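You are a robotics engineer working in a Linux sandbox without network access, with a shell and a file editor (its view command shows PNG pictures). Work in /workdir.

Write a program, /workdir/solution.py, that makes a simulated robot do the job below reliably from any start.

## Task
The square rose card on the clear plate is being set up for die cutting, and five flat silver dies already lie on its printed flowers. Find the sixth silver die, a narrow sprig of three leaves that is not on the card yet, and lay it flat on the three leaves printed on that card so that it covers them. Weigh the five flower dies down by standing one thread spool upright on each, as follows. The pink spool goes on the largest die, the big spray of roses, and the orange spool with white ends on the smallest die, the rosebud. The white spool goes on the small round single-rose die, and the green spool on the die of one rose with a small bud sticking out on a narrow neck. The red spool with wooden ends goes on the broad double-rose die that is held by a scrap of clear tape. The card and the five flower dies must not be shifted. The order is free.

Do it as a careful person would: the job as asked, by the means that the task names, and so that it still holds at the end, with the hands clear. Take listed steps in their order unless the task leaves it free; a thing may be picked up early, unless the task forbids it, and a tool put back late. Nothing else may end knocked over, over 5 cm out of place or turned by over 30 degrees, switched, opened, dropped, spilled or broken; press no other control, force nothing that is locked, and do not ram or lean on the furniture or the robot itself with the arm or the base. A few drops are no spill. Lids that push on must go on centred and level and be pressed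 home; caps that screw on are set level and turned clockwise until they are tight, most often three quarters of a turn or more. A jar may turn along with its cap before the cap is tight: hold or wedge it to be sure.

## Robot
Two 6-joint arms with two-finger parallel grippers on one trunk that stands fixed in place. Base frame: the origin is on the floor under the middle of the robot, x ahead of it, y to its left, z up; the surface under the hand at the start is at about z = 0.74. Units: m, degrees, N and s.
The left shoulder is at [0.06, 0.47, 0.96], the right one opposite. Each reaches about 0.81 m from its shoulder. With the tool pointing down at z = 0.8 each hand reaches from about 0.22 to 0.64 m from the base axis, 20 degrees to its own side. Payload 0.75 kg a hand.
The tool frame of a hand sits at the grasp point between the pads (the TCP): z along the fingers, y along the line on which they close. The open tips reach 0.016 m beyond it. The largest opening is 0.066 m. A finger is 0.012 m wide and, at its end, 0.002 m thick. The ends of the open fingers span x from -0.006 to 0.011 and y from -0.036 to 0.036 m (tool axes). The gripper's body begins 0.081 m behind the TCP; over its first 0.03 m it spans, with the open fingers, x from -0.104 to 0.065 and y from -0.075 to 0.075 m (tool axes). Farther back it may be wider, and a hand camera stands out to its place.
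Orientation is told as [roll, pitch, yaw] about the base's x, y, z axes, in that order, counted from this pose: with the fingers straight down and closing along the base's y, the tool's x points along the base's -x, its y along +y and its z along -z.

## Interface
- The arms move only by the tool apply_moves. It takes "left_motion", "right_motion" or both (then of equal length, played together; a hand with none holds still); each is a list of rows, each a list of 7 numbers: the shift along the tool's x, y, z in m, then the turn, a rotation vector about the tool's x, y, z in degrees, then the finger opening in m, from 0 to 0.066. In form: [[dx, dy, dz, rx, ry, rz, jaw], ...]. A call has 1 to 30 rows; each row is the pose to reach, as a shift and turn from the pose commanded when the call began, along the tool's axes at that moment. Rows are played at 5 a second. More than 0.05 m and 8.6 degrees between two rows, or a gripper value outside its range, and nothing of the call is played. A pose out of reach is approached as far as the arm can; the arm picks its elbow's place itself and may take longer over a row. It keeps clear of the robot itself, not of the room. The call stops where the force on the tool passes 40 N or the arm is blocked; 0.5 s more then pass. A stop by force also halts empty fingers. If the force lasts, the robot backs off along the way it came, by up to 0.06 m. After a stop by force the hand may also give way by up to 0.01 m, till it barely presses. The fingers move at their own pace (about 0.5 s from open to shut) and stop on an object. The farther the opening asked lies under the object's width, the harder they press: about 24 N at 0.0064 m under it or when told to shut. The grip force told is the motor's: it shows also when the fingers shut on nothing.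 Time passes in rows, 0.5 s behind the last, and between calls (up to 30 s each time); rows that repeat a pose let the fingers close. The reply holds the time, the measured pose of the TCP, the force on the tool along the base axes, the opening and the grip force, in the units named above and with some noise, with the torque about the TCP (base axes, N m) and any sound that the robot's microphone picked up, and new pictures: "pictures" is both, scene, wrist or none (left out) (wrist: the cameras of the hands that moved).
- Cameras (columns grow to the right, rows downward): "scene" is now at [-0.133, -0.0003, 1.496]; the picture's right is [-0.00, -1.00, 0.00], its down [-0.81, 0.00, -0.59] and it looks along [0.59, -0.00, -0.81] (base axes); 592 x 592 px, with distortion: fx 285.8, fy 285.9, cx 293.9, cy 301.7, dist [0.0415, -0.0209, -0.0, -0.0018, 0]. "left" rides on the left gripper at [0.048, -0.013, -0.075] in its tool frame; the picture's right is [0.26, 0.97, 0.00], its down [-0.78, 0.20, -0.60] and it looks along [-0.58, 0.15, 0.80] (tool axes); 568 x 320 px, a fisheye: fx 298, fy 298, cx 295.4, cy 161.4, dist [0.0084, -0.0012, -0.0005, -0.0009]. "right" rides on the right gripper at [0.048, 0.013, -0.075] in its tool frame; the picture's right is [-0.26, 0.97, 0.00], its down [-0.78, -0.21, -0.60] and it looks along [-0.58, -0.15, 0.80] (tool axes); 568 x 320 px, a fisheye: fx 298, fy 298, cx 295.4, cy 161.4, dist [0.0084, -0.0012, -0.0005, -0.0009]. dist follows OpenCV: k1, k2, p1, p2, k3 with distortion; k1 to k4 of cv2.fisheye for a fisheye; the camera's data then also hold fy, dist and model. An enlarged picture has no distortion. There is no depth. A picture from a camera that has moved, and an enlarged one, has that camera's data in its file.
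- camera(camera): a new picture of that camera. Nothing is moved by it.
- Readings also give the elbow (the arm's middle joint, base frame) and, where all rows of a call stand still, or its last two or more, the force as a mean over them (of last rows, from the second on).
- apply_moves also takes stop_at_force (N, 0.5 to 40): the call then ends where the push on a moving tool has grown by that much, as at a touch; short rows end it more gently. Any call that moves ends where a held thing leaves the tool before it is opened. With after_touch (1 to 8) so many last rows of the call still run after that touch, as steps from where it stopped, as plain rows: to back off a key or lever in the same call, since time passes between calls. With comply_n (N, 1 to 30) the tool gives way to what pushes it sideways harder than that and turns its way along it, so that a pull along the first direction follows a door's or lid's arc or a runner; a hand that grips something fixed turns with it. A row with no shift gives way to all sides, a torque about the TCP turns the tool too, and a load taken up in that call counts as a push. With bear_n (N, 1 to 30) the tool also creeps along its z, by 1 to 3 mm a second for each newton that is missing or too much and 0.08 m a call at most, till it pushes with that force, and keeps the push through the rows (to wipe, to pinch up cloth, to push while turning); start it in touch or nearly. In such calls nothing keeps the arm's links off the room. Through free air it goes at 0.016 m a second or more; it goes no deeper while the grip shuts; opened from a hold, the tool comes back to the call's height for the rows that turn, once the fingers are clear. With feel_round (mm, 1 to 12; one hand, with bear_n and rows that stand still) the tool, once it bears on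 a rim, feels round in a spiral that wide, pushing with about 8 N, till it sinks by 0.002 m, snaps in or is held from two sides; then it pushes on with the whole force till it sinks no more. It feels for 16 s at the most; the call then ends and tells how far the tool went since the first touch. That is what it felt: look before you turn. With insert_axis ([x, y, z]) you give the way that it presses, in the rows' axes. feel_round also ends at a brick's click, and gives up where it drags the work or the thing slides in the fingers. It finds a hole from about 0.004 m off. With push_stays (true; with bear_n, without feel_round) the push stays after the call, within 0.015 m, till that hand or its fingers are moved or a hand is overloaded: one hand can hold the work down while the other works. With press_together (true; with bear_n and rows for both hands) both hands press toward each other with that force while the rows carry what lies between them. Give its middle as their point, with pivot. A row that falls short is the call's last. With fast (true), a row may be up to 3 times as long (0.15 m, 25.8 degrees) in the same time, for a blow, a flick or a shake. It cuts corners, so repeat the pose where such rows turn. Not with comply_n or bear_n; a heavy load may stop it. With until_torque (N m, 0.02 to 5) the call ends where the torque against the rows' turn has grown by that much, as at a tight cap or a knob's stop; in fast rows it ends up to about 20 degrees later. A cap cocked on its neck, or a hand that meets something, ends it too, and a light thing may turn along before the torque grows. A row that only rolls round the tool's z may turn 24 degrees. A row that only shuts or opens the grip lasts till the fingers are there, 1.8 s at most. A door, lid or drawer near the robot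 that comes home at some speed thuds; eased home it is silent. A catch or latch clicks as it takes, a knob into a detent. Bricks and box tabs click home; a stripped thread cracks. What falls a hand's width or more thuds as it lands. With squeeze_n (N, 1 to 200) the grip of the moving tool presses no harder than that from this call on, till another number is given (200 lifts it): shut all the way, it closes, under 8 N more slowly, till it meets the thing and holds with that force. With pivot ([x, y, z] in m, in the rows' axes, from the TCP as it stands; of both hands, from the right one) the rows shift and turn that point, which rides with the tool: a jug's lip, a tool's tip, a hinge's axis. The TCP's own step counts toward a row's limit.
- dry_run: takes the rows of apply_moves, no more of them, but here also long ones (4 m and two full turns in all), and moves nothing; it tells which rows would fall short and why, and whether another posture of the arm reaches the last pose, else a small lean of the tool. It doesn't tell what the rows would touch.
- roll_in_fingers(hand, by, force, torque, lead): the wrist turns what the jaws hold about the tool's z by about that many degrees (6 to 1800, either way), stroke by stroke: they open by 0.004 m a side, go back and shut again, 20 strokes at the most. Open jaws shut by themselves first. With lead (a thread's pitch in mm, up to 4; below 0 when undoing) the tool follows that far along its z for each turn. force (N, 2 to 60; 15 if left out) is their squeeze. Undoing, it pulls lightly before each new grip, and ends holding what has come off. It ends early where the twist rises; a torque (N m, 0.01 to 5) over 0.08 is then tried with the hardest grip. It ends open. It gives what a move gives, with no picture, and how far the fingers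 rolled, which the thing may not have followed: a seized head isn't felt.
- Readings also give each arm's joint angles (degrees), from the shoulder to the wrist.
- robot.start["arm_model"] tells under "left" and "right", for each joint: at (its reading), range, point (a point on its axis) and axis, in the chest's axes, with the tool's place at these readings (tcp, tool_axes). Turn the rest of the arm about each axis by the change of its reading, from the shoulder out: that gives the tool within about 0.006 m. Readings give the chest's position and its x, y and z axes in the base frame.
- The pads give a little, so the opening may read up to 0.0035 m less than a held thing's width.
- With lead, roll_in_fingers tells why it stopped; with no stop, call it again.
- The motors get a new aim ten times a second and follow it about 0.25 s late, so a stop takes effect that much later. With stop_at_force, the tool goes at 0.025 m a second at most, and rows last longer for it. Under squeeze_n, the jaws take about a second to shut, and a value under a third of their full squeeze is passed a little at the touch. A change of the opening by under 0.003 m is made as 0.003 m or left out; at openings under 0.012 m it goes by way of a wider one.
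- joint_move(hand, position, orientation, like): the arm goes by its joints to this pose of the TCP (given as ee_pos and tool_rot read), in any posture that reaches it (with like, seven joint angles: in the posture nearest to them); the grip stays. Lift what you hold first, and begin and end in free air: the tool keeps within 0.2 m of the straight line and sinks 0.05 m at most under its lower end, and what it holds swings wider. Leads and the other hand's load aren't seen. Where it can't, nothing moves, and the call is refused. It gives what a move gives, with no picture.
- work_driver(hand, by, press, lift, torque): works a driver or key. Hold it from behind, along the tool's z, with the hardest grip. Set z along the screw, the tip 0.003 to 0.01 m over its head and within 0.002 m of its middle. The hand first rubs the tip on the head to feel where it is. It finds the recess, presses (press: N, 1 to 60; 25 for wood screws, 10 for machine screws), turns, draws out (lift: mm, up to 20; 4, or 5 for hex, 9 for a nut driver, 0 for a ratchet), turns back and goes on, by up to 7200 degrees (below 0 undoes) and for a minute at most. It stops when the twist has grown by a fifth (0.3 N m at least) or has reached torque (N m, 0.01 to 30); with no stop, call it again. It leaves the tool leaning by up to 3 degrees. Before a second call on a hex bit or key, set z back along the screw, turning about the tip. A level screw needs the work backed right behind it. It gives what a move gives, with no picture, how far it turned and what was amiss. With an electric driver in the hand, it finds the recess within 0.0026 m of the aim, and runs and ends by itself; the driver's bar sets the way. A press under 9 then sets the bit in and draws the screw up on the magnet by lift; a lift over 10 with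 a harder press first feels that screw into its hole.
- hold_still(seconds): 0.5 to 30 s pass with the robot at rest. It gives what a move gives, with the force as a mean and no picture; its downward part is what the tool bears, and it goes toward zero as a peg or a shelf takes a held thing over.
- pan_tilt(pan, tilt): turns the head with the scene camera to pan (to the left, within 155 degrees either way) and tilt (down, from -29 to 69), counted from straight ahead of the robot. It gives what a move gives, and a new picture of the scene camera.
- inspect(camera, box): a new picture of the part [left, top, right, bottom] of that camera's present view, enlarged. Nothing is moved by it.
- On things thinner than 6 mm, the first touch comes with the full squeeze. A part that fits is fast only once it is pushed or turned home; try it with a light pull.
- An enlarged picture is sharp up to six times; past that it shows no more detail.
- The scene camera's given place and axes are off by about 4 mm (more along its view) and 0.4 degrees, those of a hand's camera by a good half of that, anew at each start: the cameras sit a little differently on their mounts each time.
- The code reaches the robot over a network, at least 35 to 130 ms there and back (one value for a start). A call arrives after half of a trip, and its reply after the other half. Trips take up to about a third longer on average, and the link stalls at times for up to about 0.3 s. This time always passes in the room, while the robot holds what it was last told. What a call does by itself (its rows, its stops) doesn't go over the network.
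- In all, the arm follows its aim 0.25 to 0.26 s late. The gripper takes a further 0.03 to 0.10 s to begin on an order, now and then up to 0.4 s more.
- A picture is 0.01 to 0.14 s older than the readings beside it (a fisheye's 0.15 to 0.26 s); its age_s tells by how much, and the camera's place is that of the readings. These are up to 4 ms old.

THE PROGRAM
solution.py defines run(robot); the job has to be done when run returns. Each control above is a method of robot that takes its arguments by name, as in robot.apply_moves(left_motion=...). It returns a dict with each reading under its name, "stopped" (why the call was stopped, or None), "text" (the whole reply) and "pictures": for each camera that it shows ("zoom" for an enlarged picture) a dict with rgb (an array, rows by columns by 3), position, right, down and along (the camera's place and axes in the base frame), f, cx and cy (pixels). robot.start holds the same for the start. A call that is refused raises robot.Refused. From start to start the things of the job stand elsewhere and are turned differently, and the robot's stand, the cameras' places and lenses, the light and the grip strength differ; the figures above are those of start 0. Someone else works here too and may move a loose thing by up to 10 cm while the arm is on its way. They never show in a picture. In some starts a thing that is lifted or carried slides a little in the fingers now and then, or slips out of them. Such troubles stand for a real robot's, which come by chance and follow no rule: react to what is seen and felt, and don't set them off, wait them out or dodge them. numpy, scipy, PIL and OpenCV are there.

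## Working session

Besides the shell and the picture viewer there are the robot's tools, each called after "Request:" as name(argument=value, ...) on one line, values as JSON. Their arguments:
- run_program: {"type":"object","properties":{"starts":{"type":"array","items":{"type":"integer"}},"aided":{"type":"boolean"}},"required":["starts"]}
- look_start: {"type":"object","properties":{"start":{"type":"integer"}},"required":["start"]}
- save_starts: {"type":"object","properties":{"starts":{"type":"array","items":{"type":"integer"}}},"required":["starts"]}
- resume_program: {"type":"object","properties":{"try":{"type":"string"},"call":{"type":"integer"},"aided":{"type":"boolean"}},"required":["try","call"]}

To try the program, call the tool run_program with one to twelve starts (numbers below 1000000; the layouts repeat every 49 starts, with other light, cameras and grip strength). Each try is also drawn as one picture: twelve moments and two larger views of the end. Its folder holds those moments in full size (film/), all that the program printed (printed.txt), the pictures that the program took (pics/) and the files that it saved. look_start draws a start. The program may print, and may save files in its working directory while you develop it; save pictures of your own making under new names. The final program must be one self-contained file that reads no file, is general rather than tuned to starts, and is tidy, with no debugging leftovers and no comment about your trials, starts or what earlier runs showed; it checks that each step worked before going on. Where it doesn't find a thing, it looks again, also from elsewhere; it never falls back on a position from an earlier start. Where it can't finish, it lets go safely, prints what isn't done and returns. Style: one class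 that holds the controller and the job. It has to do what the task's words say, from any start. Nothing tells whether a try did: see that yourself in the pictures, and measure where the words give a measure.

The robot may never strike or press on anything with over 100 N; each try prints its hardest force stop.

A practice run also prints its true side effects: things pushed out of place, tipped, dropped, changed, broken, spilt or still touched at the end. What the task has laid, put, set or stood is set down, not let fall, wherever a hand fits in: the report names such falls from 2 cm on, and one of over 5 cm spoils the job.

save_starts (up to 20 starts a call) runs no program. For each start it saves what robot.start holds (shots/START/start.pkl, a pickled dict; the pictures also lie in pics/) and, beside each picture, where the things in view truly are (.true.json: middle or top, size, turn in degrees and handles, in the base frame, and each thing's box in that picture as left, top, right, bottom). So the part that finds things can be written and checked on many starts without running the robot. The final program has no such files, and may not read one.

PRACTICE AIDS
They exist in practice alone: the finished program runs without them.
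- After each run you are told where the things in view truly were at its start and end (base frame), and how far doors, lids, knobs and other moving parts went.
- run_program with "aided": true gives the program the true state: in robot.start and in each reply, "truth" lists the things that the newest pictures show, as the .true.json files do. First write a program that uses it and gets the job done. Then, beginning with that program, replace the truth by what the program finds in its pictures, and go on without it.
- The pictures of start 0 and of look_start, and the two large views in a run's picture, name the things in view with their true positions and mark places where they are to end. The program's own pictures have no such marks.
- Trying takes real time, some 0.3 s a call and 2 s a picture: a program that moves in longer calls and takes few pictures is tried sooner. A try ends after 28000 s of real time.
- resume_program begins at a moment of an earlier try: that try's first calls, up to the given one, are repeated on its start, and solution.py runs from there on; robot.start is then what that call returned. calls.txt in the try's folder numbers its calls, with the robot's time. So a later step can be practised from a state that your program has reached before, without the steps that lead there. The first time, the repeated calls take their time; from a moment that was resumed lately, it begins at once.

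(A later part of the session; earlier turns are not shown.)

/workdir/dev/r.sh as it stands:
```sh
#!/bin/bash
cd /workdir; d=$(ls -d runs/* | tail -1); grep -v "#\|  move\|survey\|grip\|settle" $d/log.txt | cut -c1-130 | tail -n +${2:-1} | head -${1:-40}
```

```bash
cd /workdir; dev/r.sh 40
```

```text
see_fallen c46 t185 [525.4 -68.2 745.7] yaw 7 True
see_fallen c49 t190 [525.7 -67.9 745.7] yaw 7 True
      TRUE leaf trio die (0.527, -0.059, 0.746, -109.0, 0)
      TRUE rose spray die (0.469, 0.022, 0.746, -92.0, 0)
      TRUE rose and bud die (0.444, -0.037, 0.746, -92.0, 0)
      TRUE double rose die (0.528, 0.044, 0.746, -92.0, 0)
      TRUE single rose die (0.54, -0.013, 0.746, -92.0, 0)
      TRUE rosebud die (0.492, -0.047, 0.746, -92.0, 0)
      TRUE pink rose topper card (0.488, 0.002, 0.746, -92.0, 0)
      TRUE leaf trio die (0.527, -0.058, 0.746, -108.0, 0)
      TRUE rosebud die (0.492, -0.046, 0.746, -92.0, 0)
      TRUE leaf trio die (0.526, -0.055, 0.746, -108.0, 0)
      TRUE rose spray die (0.469, 0.023, 0.746, -92.0, 0)
      TRUE double rose die (0.528, 0.045, 0.746, -92.0, 0)
      TRUE single rose die (0.54, -0.012, 0.746, -92.0, 0)
      TRUE pink rose topper card (0.488, 0.003, 0.746, -92.0, 0)
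      TRUE leaf trio die (0.524, -0.055, 0.746, -108.0, 0)
see_fallen c59 t212 [522.6 -58.  745.2] yaw 10 True
      TRUE leaf trio die (0.524, -0.056, 0.746, -108.0, 0)
      TRUE leaf trio die (0.525, -0.056, 0.746, -108.0, 0)
      TRUE pink rose topper card (0.489, 0.003, 0.746, -92.0, 0)
      TRUE leaf trio die (0.525, -0.058, 0.746, -108.0, 0)
see_fallen c69 t235 [523.5 -60.9 745.8] yaw 11 True
      TRUE leaf trio die (0.527, -0.056, 0.746, -108.0, 0)
      TRUE rose spray die (0.47, 0.023, 0.746, -92.0, 0)
      TRUE leaf trio die (0.527, -0.056, 0.746, -109.0, 0)
      TRUE rose and bud die (0.444, -0.036, 0.746, -92.0, 0)
      TRUE rosebud die (0.492, -0.045, 0.746, -92.0, 0)
      TRUE leaf trio die (0.525, -0.057, 0.746, -109.0, 0)
see_fallen c78 t257 [525.3 -58.8 742.2] yaw 10 True
      TRUE leaf trio die (0.523, -0.059, 0.746, -107.0, 0)
      TRUE leaf trio die (0.524, -0.058, 0.746, -107.0, 0)
see_fallen c91 t283 [522.  -61.6 745.4] yaw 12 True
      TRUE leaf trio die (0.527, -0.056, 0.746, -105.0, 0)
      TRUE leaf trio die (0.527, -0.056, 0.746, -104.0, 0)
see_fallen c99 t304 [525.2 -59.6 745.6] yaw 14 True
      TRUE leaf trio die (0.528, -0.055, 0.746, -105.0, 0)
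      TRUE single rose die (0.541, -0.012, 0.746, -92.0, 0)
      TRUE single rose die (0.541, -0.011, 0.746, -92.0, 0)
      TRUE double rose die (0.528, 0.046, 0.746, -92.0, 0)
```

```bash
cd /workdir && ls && wc -l src/* && cat src/60_job*
```

```text
__pycache__
build.sh
dev
m.png
m1.png
m2.png
pics
runs
shots
solution.py
src
src_v0
src_v1
src_v2
src_v3
src_v4
src_v5
start0
tab.py
   19 src/00_head.py
  108 src/10_geom.py
   52 src/20_shapes.py
   44 src/25_const.py
  307 src/30_vision.py
   86 src/40_room.py
  294 src/50_ctrl.py
  100 src/55_look.py
  429 src/60_job.py
 1439 total

    # ------------------------------------------------------------ holding

    def shut_on(self, hand, pose, force):
        """Grip the thing that lies at `pose`; gives that pose in the tool frame."""
        self.arms[hand].taken_at = self.tool(hand)
        self.grip(hand, 0, rows=6, squeeze_n=force)
        return inv(self.tool(hand)) @ pose

    def holds(self, hand):
        return self.opening(hand) > 0.006 and "left the tool" not in str(self.readings.get("stopped"))

    def see_held(self, hand, held, model, middle=(0, 0, 0)):
        """Where the thing in the fingers now lies in the tool frame; it may have slid."""
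        if not self.holds(hand):
            raise Trouble(f"the {hand} hand does not hold its load")
        tool = self.tool(hand)
        view = self.hand_view(hand, apply(tool @ held, middle), 230)
        stayed, slid = (fit(view, tool @ held, model, cov) for cov in (spread(0.0013, 0.03), spread(0.004, 0.12)))
        found = slid if slid.count > 1.3 * stayed.count + 3 else stayed
        if found.share < 0.45:
            raise Trouble(f"the {hand} camera does not see the load")
        return inv(tool) @ found.pose

    def carry(self, hand, goal, load):
        """Carry a load (its points in the tool frame) to a pose, low round the obstacles if there is a way."""
        start, points = self.tool(hand), np.vstack([hand_points(self.opening(hand)), load])
        for way in free_ways(start, goal, points, self.obstacles(), rises=(0.045, 0.1)):
            if max(self.strain(hand, pose) for pose in along([start, *way], 0.03)) < IMPOSSIBLE:
                return self.move(hand, *way, speed=0.1)
        raise Trouble("there is no free way to carry the load")

    def best_heading(self, hand, path, held, opening, obstacles):
        """The cost and heading of the best way to come down with the frame `held` level and take it along a path."""
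        points, choices = hand_points(opening), [(IMPOSSIBLE, 0)]
        for heading in self.outward(hand, path[0]) + rad(np.arange(-120, 121, 10)):
            way = [flat(point, heading) @ inv(held) for point in path]
            way = [overhead(way[0]), *way] + [overhead(way[-1])] * (len(way) > 1)
            cost = max(self.strain(hand, pose) for pose in way)
            if cost < min(choices)[0]:
                room = clearance(along(way, 0.02), points, obstacles)
                choices.append((cost + (IMPOSSIBLE if room < 0.002 else (0.012 / room) ** 2), heading))
        return min(choices)

    def lower(self, hand, pose, held, across, upright):
        """Bring the tool's point `held` over its place in `pose`, then straight down."""
        self.settle(hand, raised(pose, 0.004), across, 0.003, held)
        self.move(hand, pose, speed=0.01)
        self.settle(hand, pose, 1.3 * across, upright, held)

    def release(self, hand, opening):
        arm = self.arms[hand]
        arm.taken_at, arm.opening = None, float(opening)
        self.play(hand, [arm.command] * 4)

    def put_back(self, hand):
        """Set down what the hand still holds where it was taken, and let go."""
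        place = self.arms[hand].taken_at
        if place is None:
            return
        if self.holds(hand):
            self.travel(hand, raised(place, 0.02))
            self.attempt(self.move, hand, raised(place, 0.002), speed=0.02, stop_at_force=12)
        self.release(hand, self.opening(hand) + 0.014)

    # ------------------------------------------------------------ the leaf die

    def leaf_goal(self):
        return self.card @ LEAF_ON_CARD

    def find_leaf(self):
        """The leaf die's pose: on the jar's lid, wherever it has fallen, or near its print."""
        for view, middle, reach in self.looks(LID_Z):
            hide(view, apply(self.card, np.c_[CARD_BORDER, np.zeros(4)]))
            self.hide_spools(view)
            score, lid = match(view, middle, reach, LID_MODEL)[0]
            if score > 0.6:
                self.jar = lid[:3, 3]
            leaf = leaf_in(view, middle, reach, (LID_Z, TABLE_Z), LEAF_SURE)
            if leaf is not None:
                return leaf
        place = self.leaf_goal()[:3, 3]
        self.calibrate(self.nearer_hand(place))
        return self.see_fallen(self.nearer_hand(place), place)

    def see_leaf(self, hand, leaf, shift=0.002, spin=0.03):
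        view = self.hand_view(hand, leaf[:3, 3])
        found = fit(view, leaf, leaf_model, spread([shift, shift, 0.6 * shift], [0.004, 0.004, spin]))
        if found.share < 0.45 or found.count < 35:
            raise Trouble("the leaf die is not where it was seen")
        return level(found.pose), view

    def easiest(self, hand, spot, leans):
        """An easy pose with the fingertips at `spot` and heading along its x; early leans (degrees) are preferred."""
        poses = [hand_pose(spot[:3, 3], yaw_of(spot), rad(lean), FINGERTIP) for lean in leans]
        costs = [max(self.strain(hand, pose), self.strain(hand, overhead(pose))) for pose in poses]
        if min(costs) >= IMPOSSIBLE:
            raise Trouble(f"the {hand} arm cannot reach {np.round(spot[:3, 3], 3)}")
        return poses[np.argmin(costs + 0.12 * np.arange(len(costs)))]

    def see_overhang(self, hand, leaf, shift, spin):
        """The leaf die's pose from above, and the lid's middle in the die's frame."""
        self.arms[hand].opening = OPEN
        self.travel(hand, backed(self.easiest(hand, leaf @ frame([-0.02, 0, 0]), (10, 20, 0, 30)), 0.055))
        leaf, view = self.see_leaf(hand, leaf, shift, spin)
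        _, lid = match(view, leaf[:3, 3], 0.02, LID_MODEL)[0]
        lid = fit(view, lid, LID_MODEL, spread([0.002, 0.002, 0.0002], 0.002))
        if lid.share < 0.4:
            raise Trouble("the lid under the leaf die is not to be seen")
        self.jar = lid.pose[:3, 3]
        return leaf, apply(inv(leaf), self.jar)

    def push_leaf(self, hand, leaf, lid):
        """Slide the die back over the lid's edge, by its far tip, till the fingers are almost at the lid."""
        pusher = inv(leaf) @ self.easiest(hand, raised(leaf @ frame(LEAF_TIP + [0.006, 0, 0]), -0.0025), (8, 15, 0, 22, 30))
        self.move(hand, raised(leaf @ pusher, 0.02))
        self.grip(hand, SHUT, rows=5)
        leaf, _ = self.see_leaf(hand, leaf)
        self.move(hand, leaf @ pusher, speed=0.03)
        leaf, _ = self.see_leaf(hand, leaf, 0.001)
        self.settle(hand, leaf @ pusher, 0.001, 0.001)
        rim = lid[0] + LID_RADIUS
        self.move(hand, leaf @ frame([rim - LEAF_TIP[0], 0, 0.0005]) @ pusher, speed=0.012)
        for _ in range(4):
            tip, back = apply(inv(leaf) @ self.tool(hand), FINGER[[1, 0]])
            spare = tip[0] - tip[2] * (back[0] - tip[0]) / (back[2] - tip[2]) - rim - 0.0008
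            if spare > 0.0005:
                self.play(hand, [frame(-0.8 * spare * leaf[:3, 0]) @ self.arms[hand].command] * 2)
        self.move(hand, raised(frame(0.005 * leaf[:3, 0]) @ self.tool(hand), 0.002), raised(leaf @ pusher, 0.03), speed=0.04)
        return leaf @ frame([rim + 0.002 - LEAF_TIP[0], 0, 0])

    def off_lid(self, hand, leaf):
        """Make the die's near leaf overhang the lid; gives the die's pose."""
        self.jar = leaf[:3, 3]
        leaf, lid = self.see_overhang(hand, leaf, 0.005, 0.06)
        for _ in range(3):
            if lid[0] < 0.0075:
                leaf, lid = self.see_overhang(hand, self.push_leaf(hand, leaf, lid), 0.003, 0.1)
        if lid[0] < 0.006:
            raise Trouble("the leaf die does not overhang the lid enough")
        return leaf

    def find_edge(self, x):
        """The y at which the table's light top begins on the right. Its rounded rim bears 8 mm farther out."""
        middle, ticks = np.array([x, self.card[1, 3] - 0.33, TABLE_Z]), np.arange(-0.06, 0.06, 0.001)
        grid, colours, usable = from_above(self.scene_view(middle, 0.3), middle, ticks[20:-20], ticks)
        steps = np.gradient(gaussian_filter1d(np.median(colours.mean(2), 1), 3)) * usable.all(1)
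        if steps.max() < 0.008:
            raise Trouble("the table's edge is not to be seen")
        return grid[steps.argmax(), 0, 1]

    def see_fallen(self, hand, point):
        """Find the die anew from above, near a point."""
        self.arms[hand].opening = OPEN
        spot = flat(point, self.outward(hand, point))
        self.travel(hand, overhead(self.easiest(hand, spot @ frame([-0.06, 0, 0]), (5, 15, -5, 25, 35))))
        self.fix_on_card(hand, self.card_view(hand))
        heights = [TABLE_Z + 0.001] + [CARD_Z] * self.on_card(point, 0.08)
        share = LEAF_SURE if self.on_card(point, 0.03) else LEAF_LIKELY
        leaf = leaf_in(self.hand_view(hand, point, 280), point, 0.05, heights, share)
        if leaf is None:
            raise Trouble("the leaf die is not to be seen")
        return leaf

    def drag_plan(self, hand, leaf, goal, opening):
        """The easiest way for fingertips to ride on the die to the goal: shut on one leaf or astride on two."""
        astride, points, best = opening > SHUT, hand_points(opening), SimpleNamespace(cost=IMPOSSIBLE)
        spots = [LEAF_MIDDLES[::2].mean(0)] if astride else LEAF_MIDDLES
        headings = yaw_of(leaf) + rad(range(90, 450, 180 if astride else 15))
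        for spot, heading, lean in product(spots, headings, rad(range(6, 39, 8))):
            pose = hand_pose(apply(leaf, spot), heading, lean, FINGERTIP)
            way = [overhead(pose), pose, goal @ inv(leaf) @ pose]
            cost = max(self.strain(hand, pose) for pose in way) + lean + 40 * abs(spot[0])
            if (cost < best.cost and apply(way[2], FINGERTIP)[1] - opening / 2 > self.edge + 0.007
                    and clearance(along(way, 0.02), points, self.obstacles()) > 0.006):
                best = SimpleNamespace(cost=cost, opening=opening, rider=inv(leaf) @ pose, goal=goal)
        return best

    def next_drag(self, hand, leaf, goal):
        """The plan for one stroke toward the goal, round whatever is in the way. Only two fingertips turn the die."""
        for way in islice(free_ways(leaf, goal, leaf_points(), self.obstacles()), 8):
            step = gap(way[0], leaf) * [1, 1, 0, 0, 0, 1]
            step[:2] *= min(1, 0.07 / norm(step[:2]))
            step[5] = np.clip(step[5], -1.2, 1.2)
            for opening, shift, spin in ((ASTRIDE, 1, 1), (ASTRIDE, 1, 0.4), (SHUT, 1, 0), (SHUT, 0.5, 0)):
                plan = self.drag_plan(hand, leaf, nudged(leaf, step * np.repeat([shift, spin], 3)), opening)
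                if plan.cost < IMPOSSIBLE and leaf_miss(leaf, plan.goal) > 0.002:
                    return plan
        raise Trouble("there is no room to slide the leaf die")

    def drag(self, hand, leaf, plan):
        """Press the fingertips lightly on the die, which then follows them."""
        stroke = inv(leaf) @ plan.goal
        self.arms[hand].opening = plan.opening
        self.travel(hand, raised(leaf @ plan.rider, 0.02))
        leaf, _ = self.see_leaf(hand, leaf)
        start, end = leaf @ plan.rider, leaf @ stroke @ plan.rider
        self.move(hand, raised(start, 0.006), speed=0.04)
        self.settle(hand, raised(start, 0.005), 0.0012, 0.003, FINGERTIP)
        press = frame(-PRESS * np.array([*0.6 * turn([0, 0, self.outward(hand, leaf[:3, 3])])[:2, 0], 1]))
        self.move(hand, press @ start, press @ end, speed=0.025)
        for _ in range(3):
            miss = (apply(end, FINGERTIP) - apply(self.tool(hand), FINGERTIP)) * [1, 1, 0]
            if norm(miss) > 0.0015:
                self.play(hand, [frame(share * miss) @ self.arms[hand].command for share in (0.5, 1, 1)])
        self.move(hand, raised(self.tool(hand), 0.025), speed=0.04)

    def slide_leaf(self, hand, leaf, goal, tolerance):
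        """Slide and turn the die to the goal, stroke by stroke; gives its pose there."""
        near = leaf[:3, 3]
        for _ in range(10):
            leaf = self.see_fallen(hand, near)
            goal = frame([*goal[:2, 3], leaf[2, 3]], goal[:3, :3])
            if leaf_miss(leaf, goal) < tolerance:
                return leaf
            plan = self.next_drag(hand, leaf, goal)
            self.drag(hand, leaf, plan)
            near = 0.3 * leaf[:3, 3] + 0.7 * plan.goal[:3, 3]
        raise Trouble("the leaf die does not slide to its place")

    def off_table(self, hand, leaf):
        """Slide and turn the fallen die till its near leaf overhangs the table's edge; gives its pose."""
        x = self.card[0, 3] - 0.095
        self.park(hand)
        self.edge = self.find_edge(x)
        square = turn([0, 0, rad(88)]) @ (FACE_UP if face_up(leaf) else FACE_DOWN) @ LEAF_PINCH[:3, :3].T
        leaf = self.slide_leaf(hand, leaf, frame([x, self.edge + 0.05, TABLE_Z], square), 0.013)
        edge_for_hand = self.edge + leaf[1, 3] - self.find_leaf()[1, 3]
        return self.slide_leaf(hand, leaf, frame([leaf[0, 3], edge_for_hand + 0.003, TABLE_Z], leaf[:3, :3]), 0.004)

    def pinch_leaf(self, hand, leaf, lean):
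        """Pinch the overhanging leaf by its edges and lift the die; gives its pose in the tool frame."""
        def pose(height):
            spot = raised(leaf @ LEAF_PINCH, height)
            return hand_pose(spot[:3, 3], yaw_of(spot), lean, LEAF_HOLD)

        self.arms[hand].opening = ROUND_LEAF
        for height in (0.028, 0.009):
            self.move(hand, pose(height), speed=0.08)
            leaf, _ = self.see_leaf(hand, leaf, 0.0015)
        self.lower(hand, pose(0), LEAF_HOLD, 0.001, 0.0012)
        held = self.shut_on(hand, leaf, PINCH_N)
        self.move(hand, backed(pose(0.007), 0.006), speed=0.03)
        return self.see_held(hand, held, leaf_model)

    def turn_over(self, hand, leaf):
        """Pinch the die, roll it over with the fingers level and the hand beyond the table's edge, and lay it down."""
        self.pinch_leaf(hand, leaf, rad(35))
        start = raised(self.tool(hand), 0.05)
        tip = apply(start, FINGERTIP) + [0, 0.055, 0.015]
        pose = hand_pose(tip, heading_of(start), np.pi / 2, FINGERTIP)
        side = -np.sign(self.solve(hand, pose, self.joints(hand))[5])
        way = [start] + [pose @ flat([0, 0, 0], side * angle) for angle in rad([0, 60, 120, 180])]
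        self.move(hand, *way, speed=0.15)
        touch = raised(way[-1], TABLE_Z + 0.05 - way[-1][2, 3])
        self.move(hand, touch, raised(backed(touch, 0.012), -0.011), raised(backed(touch, 0.021), -0.026), speed=0.025)
        self.release(hand, ROUND_LEAF)
        self.move(hand, *way[::-1], speed=0.15)

    def leaf_pose(self, held, height):
        """The tool's pose with the die level over the print, and die and fingertips `height` above the card."""
        pose = self.leaf_goal() @ inv(held)
        return raised(pose, max(CARD_Z - apply(pose, FINGERTIP)[2], 0) + height)

    def put_leaf(self, hand, leaf):
        """Take the overhanging die and lay it on the print; gives the pose in which it is then seen."""
        goal = self.leaf_goal()
        lay = self.easiest(hand, goal @ LEAF_PINCH, range(22, 40, 2))
        pinched = self.pinch_leaf(hand, leaf, np.arccos(-lay[2, 2]))
        self.carry(hand, self.leaf_pose(pinched, 0.025), leaf_points(pinched))
        for height in (0.009, 0.004):
            held = self.see_held(hand, pinched, leaf_model)
            self.fix_on_card(hand, self.card_view(hand, leaf_points(self.tool(hand) @ held)))
            self.move(hand, self.leaf_pose(held, height), speed=5 * height)
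        for _ in range(4):
            self.settle(hand, self.leaf_pose(held, 0.004), 0.0008, 0.0015, held[:3, 3])
            held = self.see_held(hand, pinched, leaf_model)
            if leaf_miss(self.tool(hand) @ held, goal) < 0.0015:
                break
        self.release(hand, self.opening(hand) + 0.006)
        self.move(hand, raised(self.tool(hand), 0.02), speed=0.04)
        self.arms[hand].opening = OPEN
        self.move(hand, backed(self.tool(hand), 0.04))
        self.fix_on_card(hand, self.card_view(hand))
        cov = spread([0.003, 0.003, 0.0003], [0.003, 0.003, 0.06])
        found = fit(self.hand_view(hand, goal[:3, 3]), goal, leaf_model, cov)
        return level(found.pose) if found.share > LEAF_SURE else self.see_fallen(hand, goal[:3, 3])

    def lay_leaf(self):
        leaf, goal = self.find_leaf(), self.leaf_goal()
        hand = self.nearer_hand(leaf[:3, 3])
        self.calibrate(hand)
        if not self.on_card(leaf[:3, 3]):
            leaf = self.off_lid(hand, leaf) if on_lid(leaf) else self.off_table(hand, leaf)
            if not face_up(leaf):
                return self.turn_over(hand, leaf)
            leaf = self.put_leaf(hand, leaf)
        if not face_up(leaf):
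            raise Trouble("the leaf die lies face down on the card")
        if leaf_miss(leaf, goal) > LEAF_NEAR:
            self.slide_leaf(hand, leaf, goal, LEAF_NEAR)
        self.leaf_laid = True

    # ------------------------------------------------------------ the spools

    def goal_of(self, name):
        return apply(self.card, [*centroid(FLOWER_DIES[SPOOLS[name][0]]), DIE_THICK])

    def stands(self, name):
        return name in self.spools and norm(self.spools[name] - self.goal_of(name)) < 0.005

    def way_down(self, hand, goal):
        return [goal + self.slope(hand, goal, CARD_Z + 0.019 - goal[2]), goal]

    def plan(self, foot, goal, obstacles):
        """The easiest way for one hand to take a spool from `foot` to `goal`."""
        plans = []
        for hand in HANDS:
            for lean in rad(np.arange(6, 39, 4)):
                held = spool_hold(lean)
                take, heading = self.best_heading(hand, [foot], held, ROUND_SPOOL, obstacles)
                leave, _ = self.best_heading(hand, self.way_down(hand, goal), held, OFF_SPOOL, obstacles)
                cost = take + leave + ((lean - rad(16)) / rad(12)) ** 2
                plans.append(SimpleNamespace(cost=cost, hand=hand, held=held, heading=heading, goal=goal))
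        return min(plans, key=lambda plan: plan.cost)

    def route(self, name):
        """A plan straight to the spool's die or, where that is awkward, to a free place on the way."""
        foot, goal, obstacles = self.spools[name], self.goal_of(name), self.obstacles(name)
        best = self.plan(foot, goal, obstacles)
        least = best.cost
        for y in np.arange(-0.16, 0.161, 0.02) if least > RELAY_COST + 3 else ():
            stop = np.array([*apply(self.card, [RELAY_X, y, 0])[:2], TABLE_Z])
            if all(norm(stop[:2] - post[:2]) > 0.045 for post in obstacles):
                first = self.plan(foot, stop, obstacles)
                cost = first.cost + self.plan(stop, goal, obstacles).cost + RELAY_COST
                if cost < least:
                    best, least = first, cost
        if least >= IMPOSSIBLE:
            raise Trouble(f"no hand can take the {name} spool to its die")
        return best

    def see_spool(self, hand, name, shift):
        found = fit(self.hand_view(hand), flat(self.spools[name]), spool_model, spread(shift, 0.012))
        if found.share < 0.5 or found.count < 45:
            raise Trouble(f"the {name} spool is not where it was seen")
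        self.spools[name] = found.pose[:3, 3]

    def take_spool(self, name, plan):
        """Grip the spool and lift it a little; gives its pose in the tool frame."""
        hand = plan.hand

        def grasp():
            return flat(self.spools[name], plan.heading) @ inv(plan.held)

        self.arms[hand].opening = OPEN
        self.travel(hand, backed(grasp(), 0.085))
        self.see_spool(hand, name, 0.005)
        self.arms[hand].opening = ROUND_SPOOL
        self.move(hand, backed(grasp(), 0.038), speed=0.08)
        self.see_spool(hand, name, 0.002)
        self.move(hand, grasp(), speed=0.06)
        self.see_spool(hand, name, 0.002)
        self.settle(hand, grasp(), 0.0015, 0.0025, SPOOL_HOLD)
        foot = self.spools.pop(name)
        held = self.shut_on(hand, flat(foot, plan.heading), 20)
        self.move(hand, raised(self.tool(hand), CARD_Z + 0.014 - self.floor(foot)), speed=0.05)
        return self.see_held(hand, held, spool_model, SPOOL_MIDDLE)

    def stand_spool(self, name):
        if name not in self.spools:
            raise Trouble(f"the {name} spool is not to be seen")
        plan = self.route(name)
        hand, goal = plan.hand, plan.goal
        self.calibrate(hand)
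        held = self.take_spool(name, plan)
        cost, heading = self.best_heading(hand, self.way_down(hand, goal), held, OFF_SPOOL, self.obstacles())
        if cost >= IMPOSSIBLE:
            raise Trouble(f"the {hand} hand cannot stand the spool upright as it lies in the fingers")
        self.carry(hand, flat(self.way_down(hand, goal)[0], heading) @ inv(held), spool_points(held))
        for _ in range(3):
            held = self.see_held(hand, held, spool_model, SPOOL_MIDDLE)
            self.fix_on_card(hand, self.card_view(hand, spool_points(self.tool(hand) @ held)))
            self.move(hand, flat(goal + self.slope(hand, goal, 0.011), heading) @ inv(held), speed=0.03)
            held = self.see_held(hand, held, spool_model, SPOOL_MIDDLE)
            if self.ease_in(hand, flat(goal + [0, 0, 0.0017], heading) @ inv(held), held[:3, 3]) < 0.004:
                break
            self.move(hand, raised(self.tool(hand), 0.016), speed=0.04)
        else:
            raise Trouble(f"the {name} spool does not come down on its place")
        self.release(hand, OFF_SPOOL)
        self.spools[name] = goal
        self.move(hand, backed(self.tool(hand), 0.05), speed=0.06)
        self.see_spool(hand, name, 0.002)

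    # ------------------------------------------------------------ the job

    def attempt(self, step, *arguments, **options):
        try:
            step(*arguments, **options)
        except (Trouble, self.robot.Refused) as trouble:
            print(trouble)
            return False
        return True

    def insist(self, step, *arguments):
        return any(self.attempt(step, *arguments) for _ in range(3))

    def undone(self):
        return [LEAF] * (not self.leaf_laid) + [name for name in SPOOLS if not self.stands(name)]

    def run(self):
        tries = dict.fromkeys([LEAF, *SPOOLS], TRIES)
        ready = self.insist(self.find_card)
        while ready:
            self.attempt(self.survey)
            name = next((name for name in self.undone() if tries[name]), None)
            if name is None:
                break
            tries[name] -= 1
            self.attempt(self.lay_leaf if name == LEAF else partial(self.stand_spool, name))
            ready = all(self.insist(self.put_back, hand) for hand in HANDS)
        for name in self.undone():
            print("Not done:", "the leaf die is not on its print" if name == LEAF
                  else f"the {name} spool does not stand on the {SPOOLS[name][0]} die")


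def run(robot):
    DieSetter(robot).run()
```

```bash
cd /workdir && cat src/00_head.py src/10_geom.py src/20_shapes.py src/25_const.py
```

```text
"""Lay the leaf die on the card's printed leaves and stand a thread spool on each flower die.

The scene camera finds the things roughly. The hand cameras then fit outline models to the edges
in their pictures, which tells where the fingers truly are and what they hold.
Poses are 4x4 matrices, twists are [shift, rotation vector]; units are m and rad unless named.
"""
from functools import partial
from itertools import islice, product
from types import SimpleNamespace

import cv2
import numpy as np
from numpy.linalg import inv, norm
from scipy.ndimage import gaussian_filter1d
from scipy.optimize import linear_sum_assignment
from scipy.spatial.transform import Rotation

cv2.setNumThreads(1)
rad = np.radians


# ---------------------------------------------------------------- geometry

def frame(position, axes=None):
    pose = np.eye(4)
    pose[:3, 3] = position
    if axes is not None:
        pose[:3, :3] = axes
    return pose


def turn(vector):
    return cv2.Rodrigues(np.asarray(vector, float))[0]


def turn_of(axes):
    return Rotation.from_matrix(axes).as_rotvec()


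def twist(six):
    return frame(six[:3], turn(six[3:]))


def twist_of(pose):
    return np.r_[pose[:3, 3], turn_of(pose[:3, :3])]


def nudged(pose, six):
    """The pose shifted, and turned about its own origin, along the base axes."""
    return frame(pose[:3, 3] + six[:3], turn(six[3:]) @ pose[:3, :3])


def gap(goal, pose):
    """The nudge that takes pose to goal."""
    return np.r_[goal[:3, 3] - pose[:3, 3], turn_of(goal[:3, :3] @ pose[:3, :3].T)]


def adjoint(pose):
    axes = pose[:3, :3]
    matrix = np.kron(np.eye(2), axes)
    matrix[:3, 3:] = np.cross(np.eye(3), pose[:3, 3]) @ axes
    return matrix


def apply(pose, points):
    return np.asarray(points) @ pose[:3, :3].T + pose[:3, 3]


def flat(position, yaw=0.0):
    return frame(position, turn([0, 0, yaw]))


def yaw_of(pose):
    return np.arctan2(pose[1, 0], pose[0, 0])


def heading_of(tool):
    return np.arctan2(-tool[0, 1], tool[1, 1])


FACE_UP, FACE_DOWN = np.eye(3), np.diag([1.0, -1.0, -1.0])


def face_up(pose):
    return pose[2, 2] > 0


def level(pose):
    return frame(pose[:3, 3], turn([0, 0, yaw_of(pose)]) @ (FACE_UP if face_up(pose) else FACE_DOWN))


def turns(degrees, face=FACE_UP):
    """The axes of a flat thing at every so many degrees of yaw."""
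    return [turn([0, 0, yaw]) @ face for yaw in rad(np.arange(0, 360, degrees))]


def wrap(angle):
    return (angle + np.pi) % (2 * np.pi) - np.pi


def raised(pose, height):
    return frame(pose[:3, 3] + [0, 0, height], pose[:3, :3])


def spread(shift, angle):
    """Covariance of a twist from its standard deviations (one or three of each)."""
    return np.diag(np.r_[np.broadcast_to(shift, 3), np.broadcast_to(angle, 3)] ** 2)


FINGERS_DOWN = np.diag([-1.0, 1.0, -1.0])


def hand_pose(point, heading, lean, held=(0, 0, 0)):
    """The tool leaning toward heading, closing level, with its point `held` at `point`."""
    axes = turn([0, 0, heading]) @ turn([0, -lean, 0]) @ FINGERS_DOWN
    return frame(np.asarray(point) - axes @ held, axes)


def outline(text):
    """A counter-clockwise polygon in m from pairs in mm."""
    points = np.array([pair.split(",") for pair in text.split()], float) / 1000
    return points if cv2.contourArea(np.float32(points), True) > 0 else points[::-1]


def centroid(polygon):
    moments = cv2.moments(np.float32(polygon * 1000))
    return np.array([moments["m10"], moments["m01"]]) / moments["m00"] / 1000


# Outlines in mm: of the flower dies and the print about the card's middle, of the leaf die about its own.
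FLOWER_DIES = {
    "rose spray": outline("""
        18.9,12.9 17.7,4.3 13.7,2.3 13.3,0.5 19.3,-0.5 20.7,-2.9 16.1,-7.5 10.5,-8.9 10.5,-10.5
        19.3,-12.1 27.3,-12.5 28.7,-15.1 27.7,-19.1 29.9,-22.7 32.7,-24.1 32.3,-26.5 28.3,-27.3
        23.3,-25.5 19.9,-25.9 15.3,-19.1 10.3,-14.1 4.3,-12.5 -1.7,-7.9 -2.9,-8.5 -3.1,-12.1
        -4.9,-12.7 -7.7,-9.1 -11.3,-8.1 -9.1,-12.1 -7.9,-22.1 -8.9,-27.1 -13.5,-32.9 -17.1,-29.7
        -21.1,-27.7 -23.7,-21.1 -24.3,-12.5 -26.3,-12.9 -27.5,-15.5 -33.7,-17.7 -38.7,-19.9
        -40.1,-16.1 -39.7,-8.1 -36.3,-2.1 -30.1,2.3 -42.7,13.9 -50.7,15.1 -54.3,13.9 -54.7,17.9
        -57.7,21.9 -59.1,32.9 -62.3,30.7 -70.9,29.5 -70.3,39.9 -72.1,48.9 -70.1,56.9 -62.1,61.9
        -67.7,71.3 -66.3,72.3 -58.3,63.9 -56.3,59.9 -55.5,53.9 -48.7,55.1 -42.7,53.9 -36.7,50.9
        -35.7,60.9 -32.3,65.5 -25.7,67.1 -21.1,65.5 -19.9,54.3 -13.9,54.3 -13.7,60.7 -10.7,61.5
        -9.7,54.5 -3.1,51.9 -0.1,48.9 0.1,45.5 -2.1,43.5 -0.1,33.1 6.3,32.3 17.3,19.9"""),
    "double rose": outline("""
        71.7,33.9 69.9,25.9 65.7,22.9 62.7,15.9 56.3,14.3 46.9,16.3 42.9,15.3 37.7,18.7 34.9,29.1
        33.9,20.9 31.7,19.7 30.3,21.3 29.9,26.3 24.9,25.5 16.9,32.5 15.9,36.3 11.7,40.5 6.9,39.9
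        4.7,42.3 4.3,56.9 8.3,62.3 14.9,64.3 17.3,68.3 25.7,69.5 28.3,71.3 31.3,69.9 34.9,71.5
        40.3,68.9 48.3,68.3 52.3,66.3 54.7,61.9 54.9,52.3 60.3,51.5 65.3,47.5 67.7,41.3 70.3,38.9"""),
    "single rose": outline("""
        71.1,-15.3 67.9,-22.5 61.3,-26.7 57.3,-27.1 51.3,-32.5 47.7,-31.3 45.5,-34.3 43.3,-32.5
        43.7,-29.5 40.7,-23.1 38.1,-22.5 34.1,-16.1 32.7,-9.1 36.5,-5.7 38.3,0.9 51.3,7.5 57.3,6.7
        62.3,2.9 68.9,-8.1 67.9,-12.1"""),
    "rose and bud": outline("""
        -12.7,-53.1 -13.7,-58.1 -16.3,-62.1 -16.9,-67.1 -21.7,-70.1 -29.7,-70.7 -34.3,-73.3
        -39.7,-73.1 -42.3,-71.3 -44.3,-73.5 -47.1,-70.7 -50.7,-70.7 -57.1,-66.1 -61.7,-65.1
        -65.3,-57.7 -64.3,-50.1 -60.3,-44.1 -59.7,-39.7 -53.5,-38.9 -53.5,-37.1 -68.7,-36.9
        -73.1,-32.5 -73.7,-21.7 -70.7,-20.1 -69.1,-15.7 -62.3,-13.1 -59.7,-8.9 -51.7,-9.5
        -45.1,-14.1 -43.9,-23.7 -38.3,-24.3 -37.5,-26.5 -39.7,-28.1 -46.3,-28.7 -46.7,-31.3
        -27.1,-29.5 -23.1,-37.1 -19.1,-47.7 -15.1,-48.9"""),
    "rosebud": outline("""
        18.7,-42.1 16.7,-44.5 16.1,-48.1 13.3,-48.9 13.3,-53.1 10.3,-56.7 3.9,-59.1 3.7,-63.1
        1.3,-64.1 -0.1,-59.1 -6.7,-50.1 -8.5,-43.1 -8.1,-38.1 -2.7,-32.7 5.3,-32.1 12.3,-33.3
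        17.3,-37.7"""),
}
PRINTED_LEAVES = [
    outline("""
        70.1,-38.3 67.7,-43.1 65.7,-48.5 61.3,-52.5 55.9,-53.7 49.9,-52.5 51.3,-48.1 53.7,-42.1
        58.5,-37.5 64.3,-36.5"""),
    outline("""
        47.5,-54.7 41.9,-57.7 36.3,-59.9 31.9,-59.9 26.9,-57.1 23.1,-52.3 28.7,-49.1 34.9,-46.7
        39.5,-47.3 43.9,-50.3"""),
    outline("""
        27.3,-58.7 25.3,-64.1 22.5,-69.5 17.9,-73.1 12.9,-74.1 6.9,-72.9 8.3,-68.1 11.3,-62.1
        16.3,-57.7 21.9,-56.7"""),
]
LEAF_DIE = outline("""
    -26.5,-5.0 -24.1,-5.2 -15.9,-2.8 -10.2,2.8 -8.0,-1.3 -0.9,-4.7 7.0,-4.3 10.9,-2.9 18.6,-6.7
    26.8,-6.5 33.5,-3.8 36.4,0.8 28.5,5.4 26.4,5.9 19.4,5.2 13.9,0.9 11.0,0.8 13.8,4.2 12.9,7.1
    9.4,7.1 6.5,2.4 3.4,7.7 2.2,9.1 -5.8,11.5 -12.8,10.6 -12.5,7.4 -13.4,5.8 -18.8,7.9 -24.9,7.7
    -26.7,7.3 -32.6,3.3 -36.7,-0.8""")

TABLE_Z = 0.7403
CARD_Z = 0.7457
CARD_HALF = 0.0762
DIE_THICK, RIDGE_INSET = 0.0008, 0.0005
LID_RADIUS, LID_Z, JAR_RADIUS = 0.0248, 0.836, 0.031

# The leaf die's x runs along the sprig. It is pushed at its far tip and pinched across its near leaf.
LEAF = "leaf"
LEAF_ON_CARD = flat([0.0384, -0.0555, 0], rad(28))
LEAF_NEAR = 0.0045
# The share of the leaf die's outline that has to show where it is expected, and among look-alikes.
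LEAF_LIKELY, LEAF_SURE = 0.6, 0.72
LEAF_TIP = np.array([0.0364, 0.0005, 0])
LEAF_PINCH = flat([-0.0253, 0.0011, 0], rad(13))
LEAF_MIDDLES = np.array([[-0.023, 0.0015, 0], [-0.003, 0.003, 0], [0.024, -0.0005, 0]])

SPOOL_RADIUS, SPOOL_HEIGHT, THREAD_RADIUS = 0.014, 0.043, 0.0123
SPOOL_MIDDLE = np.array([0, 0, SPOOL_HEIGHT / 2])
# A spool's rims as (radius, height): top, hole, under the top flange, the thread's lower end, two of the foot.
SPOOL_RIMS = [(0.014, 0.042), (0.003, 0.043), (0.0139, 0.0387), (0.0123, 0.0073), (0.014, 0.0042), (0.014, 0.001)]
# Each spool's die and tints (see spool_tints), the farthest die first.
SPOOLS = {
    "white": ("single rose", (0.08, -0.05, 0.02)),
    "red": ("double rose", (0.98, -0.09, 0.52)),
    "orange": ("rosebud", (0.6, -0.68, 0.03)),
    "pink": ("rose spray", (0.48, 0.13, 0.02)),
    "green": ("rose and bud", (-0.5, -0.52, 0.03)),
}

# The shut finger's silhouette in the tool frame: outer edge, the tip's two corners, far edge.
FINGER = np.array([[12.7, 11.5, -4.1], [9.0, 0.15, 17.4], [-1.1, -0.1, 16.7], [-13.6, 3.3, -18.5]]) / 1000
FINGERTIP = FINGER[1] * [1, 0, 1]
SPOOL_HOLD, LEAF_HOLD = np.array([0.0045, 0, 0.015]), np.array([0.0035, 0, 0.0125])
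PINCH_N, PRESS, ASTRIDE = 7, 0.007, 0.045
OPEN, ROUND_SPOOL, OFF_SPOOL, ROUND_LEAF, SHUT = 0.066, 0.046, 0.038, 0.024, 0.001
HANDS = ("right", "left")
JOINTS = [0, 1, 3, 4, 5, 6]
UPPER_ARM, FOREARM, WRIST_TO_TCP, WRIST_REACH = 0.306, 0.3, 0.2, 0.592
PLATFORM_X, PLATFORM_Z = 0.18, 0.84
CLEAR_Z = 0.89
IMPOSSIBLE = 100
RELAY_X, RELAY_COST = -0.172, 3
TRIES = 6
```

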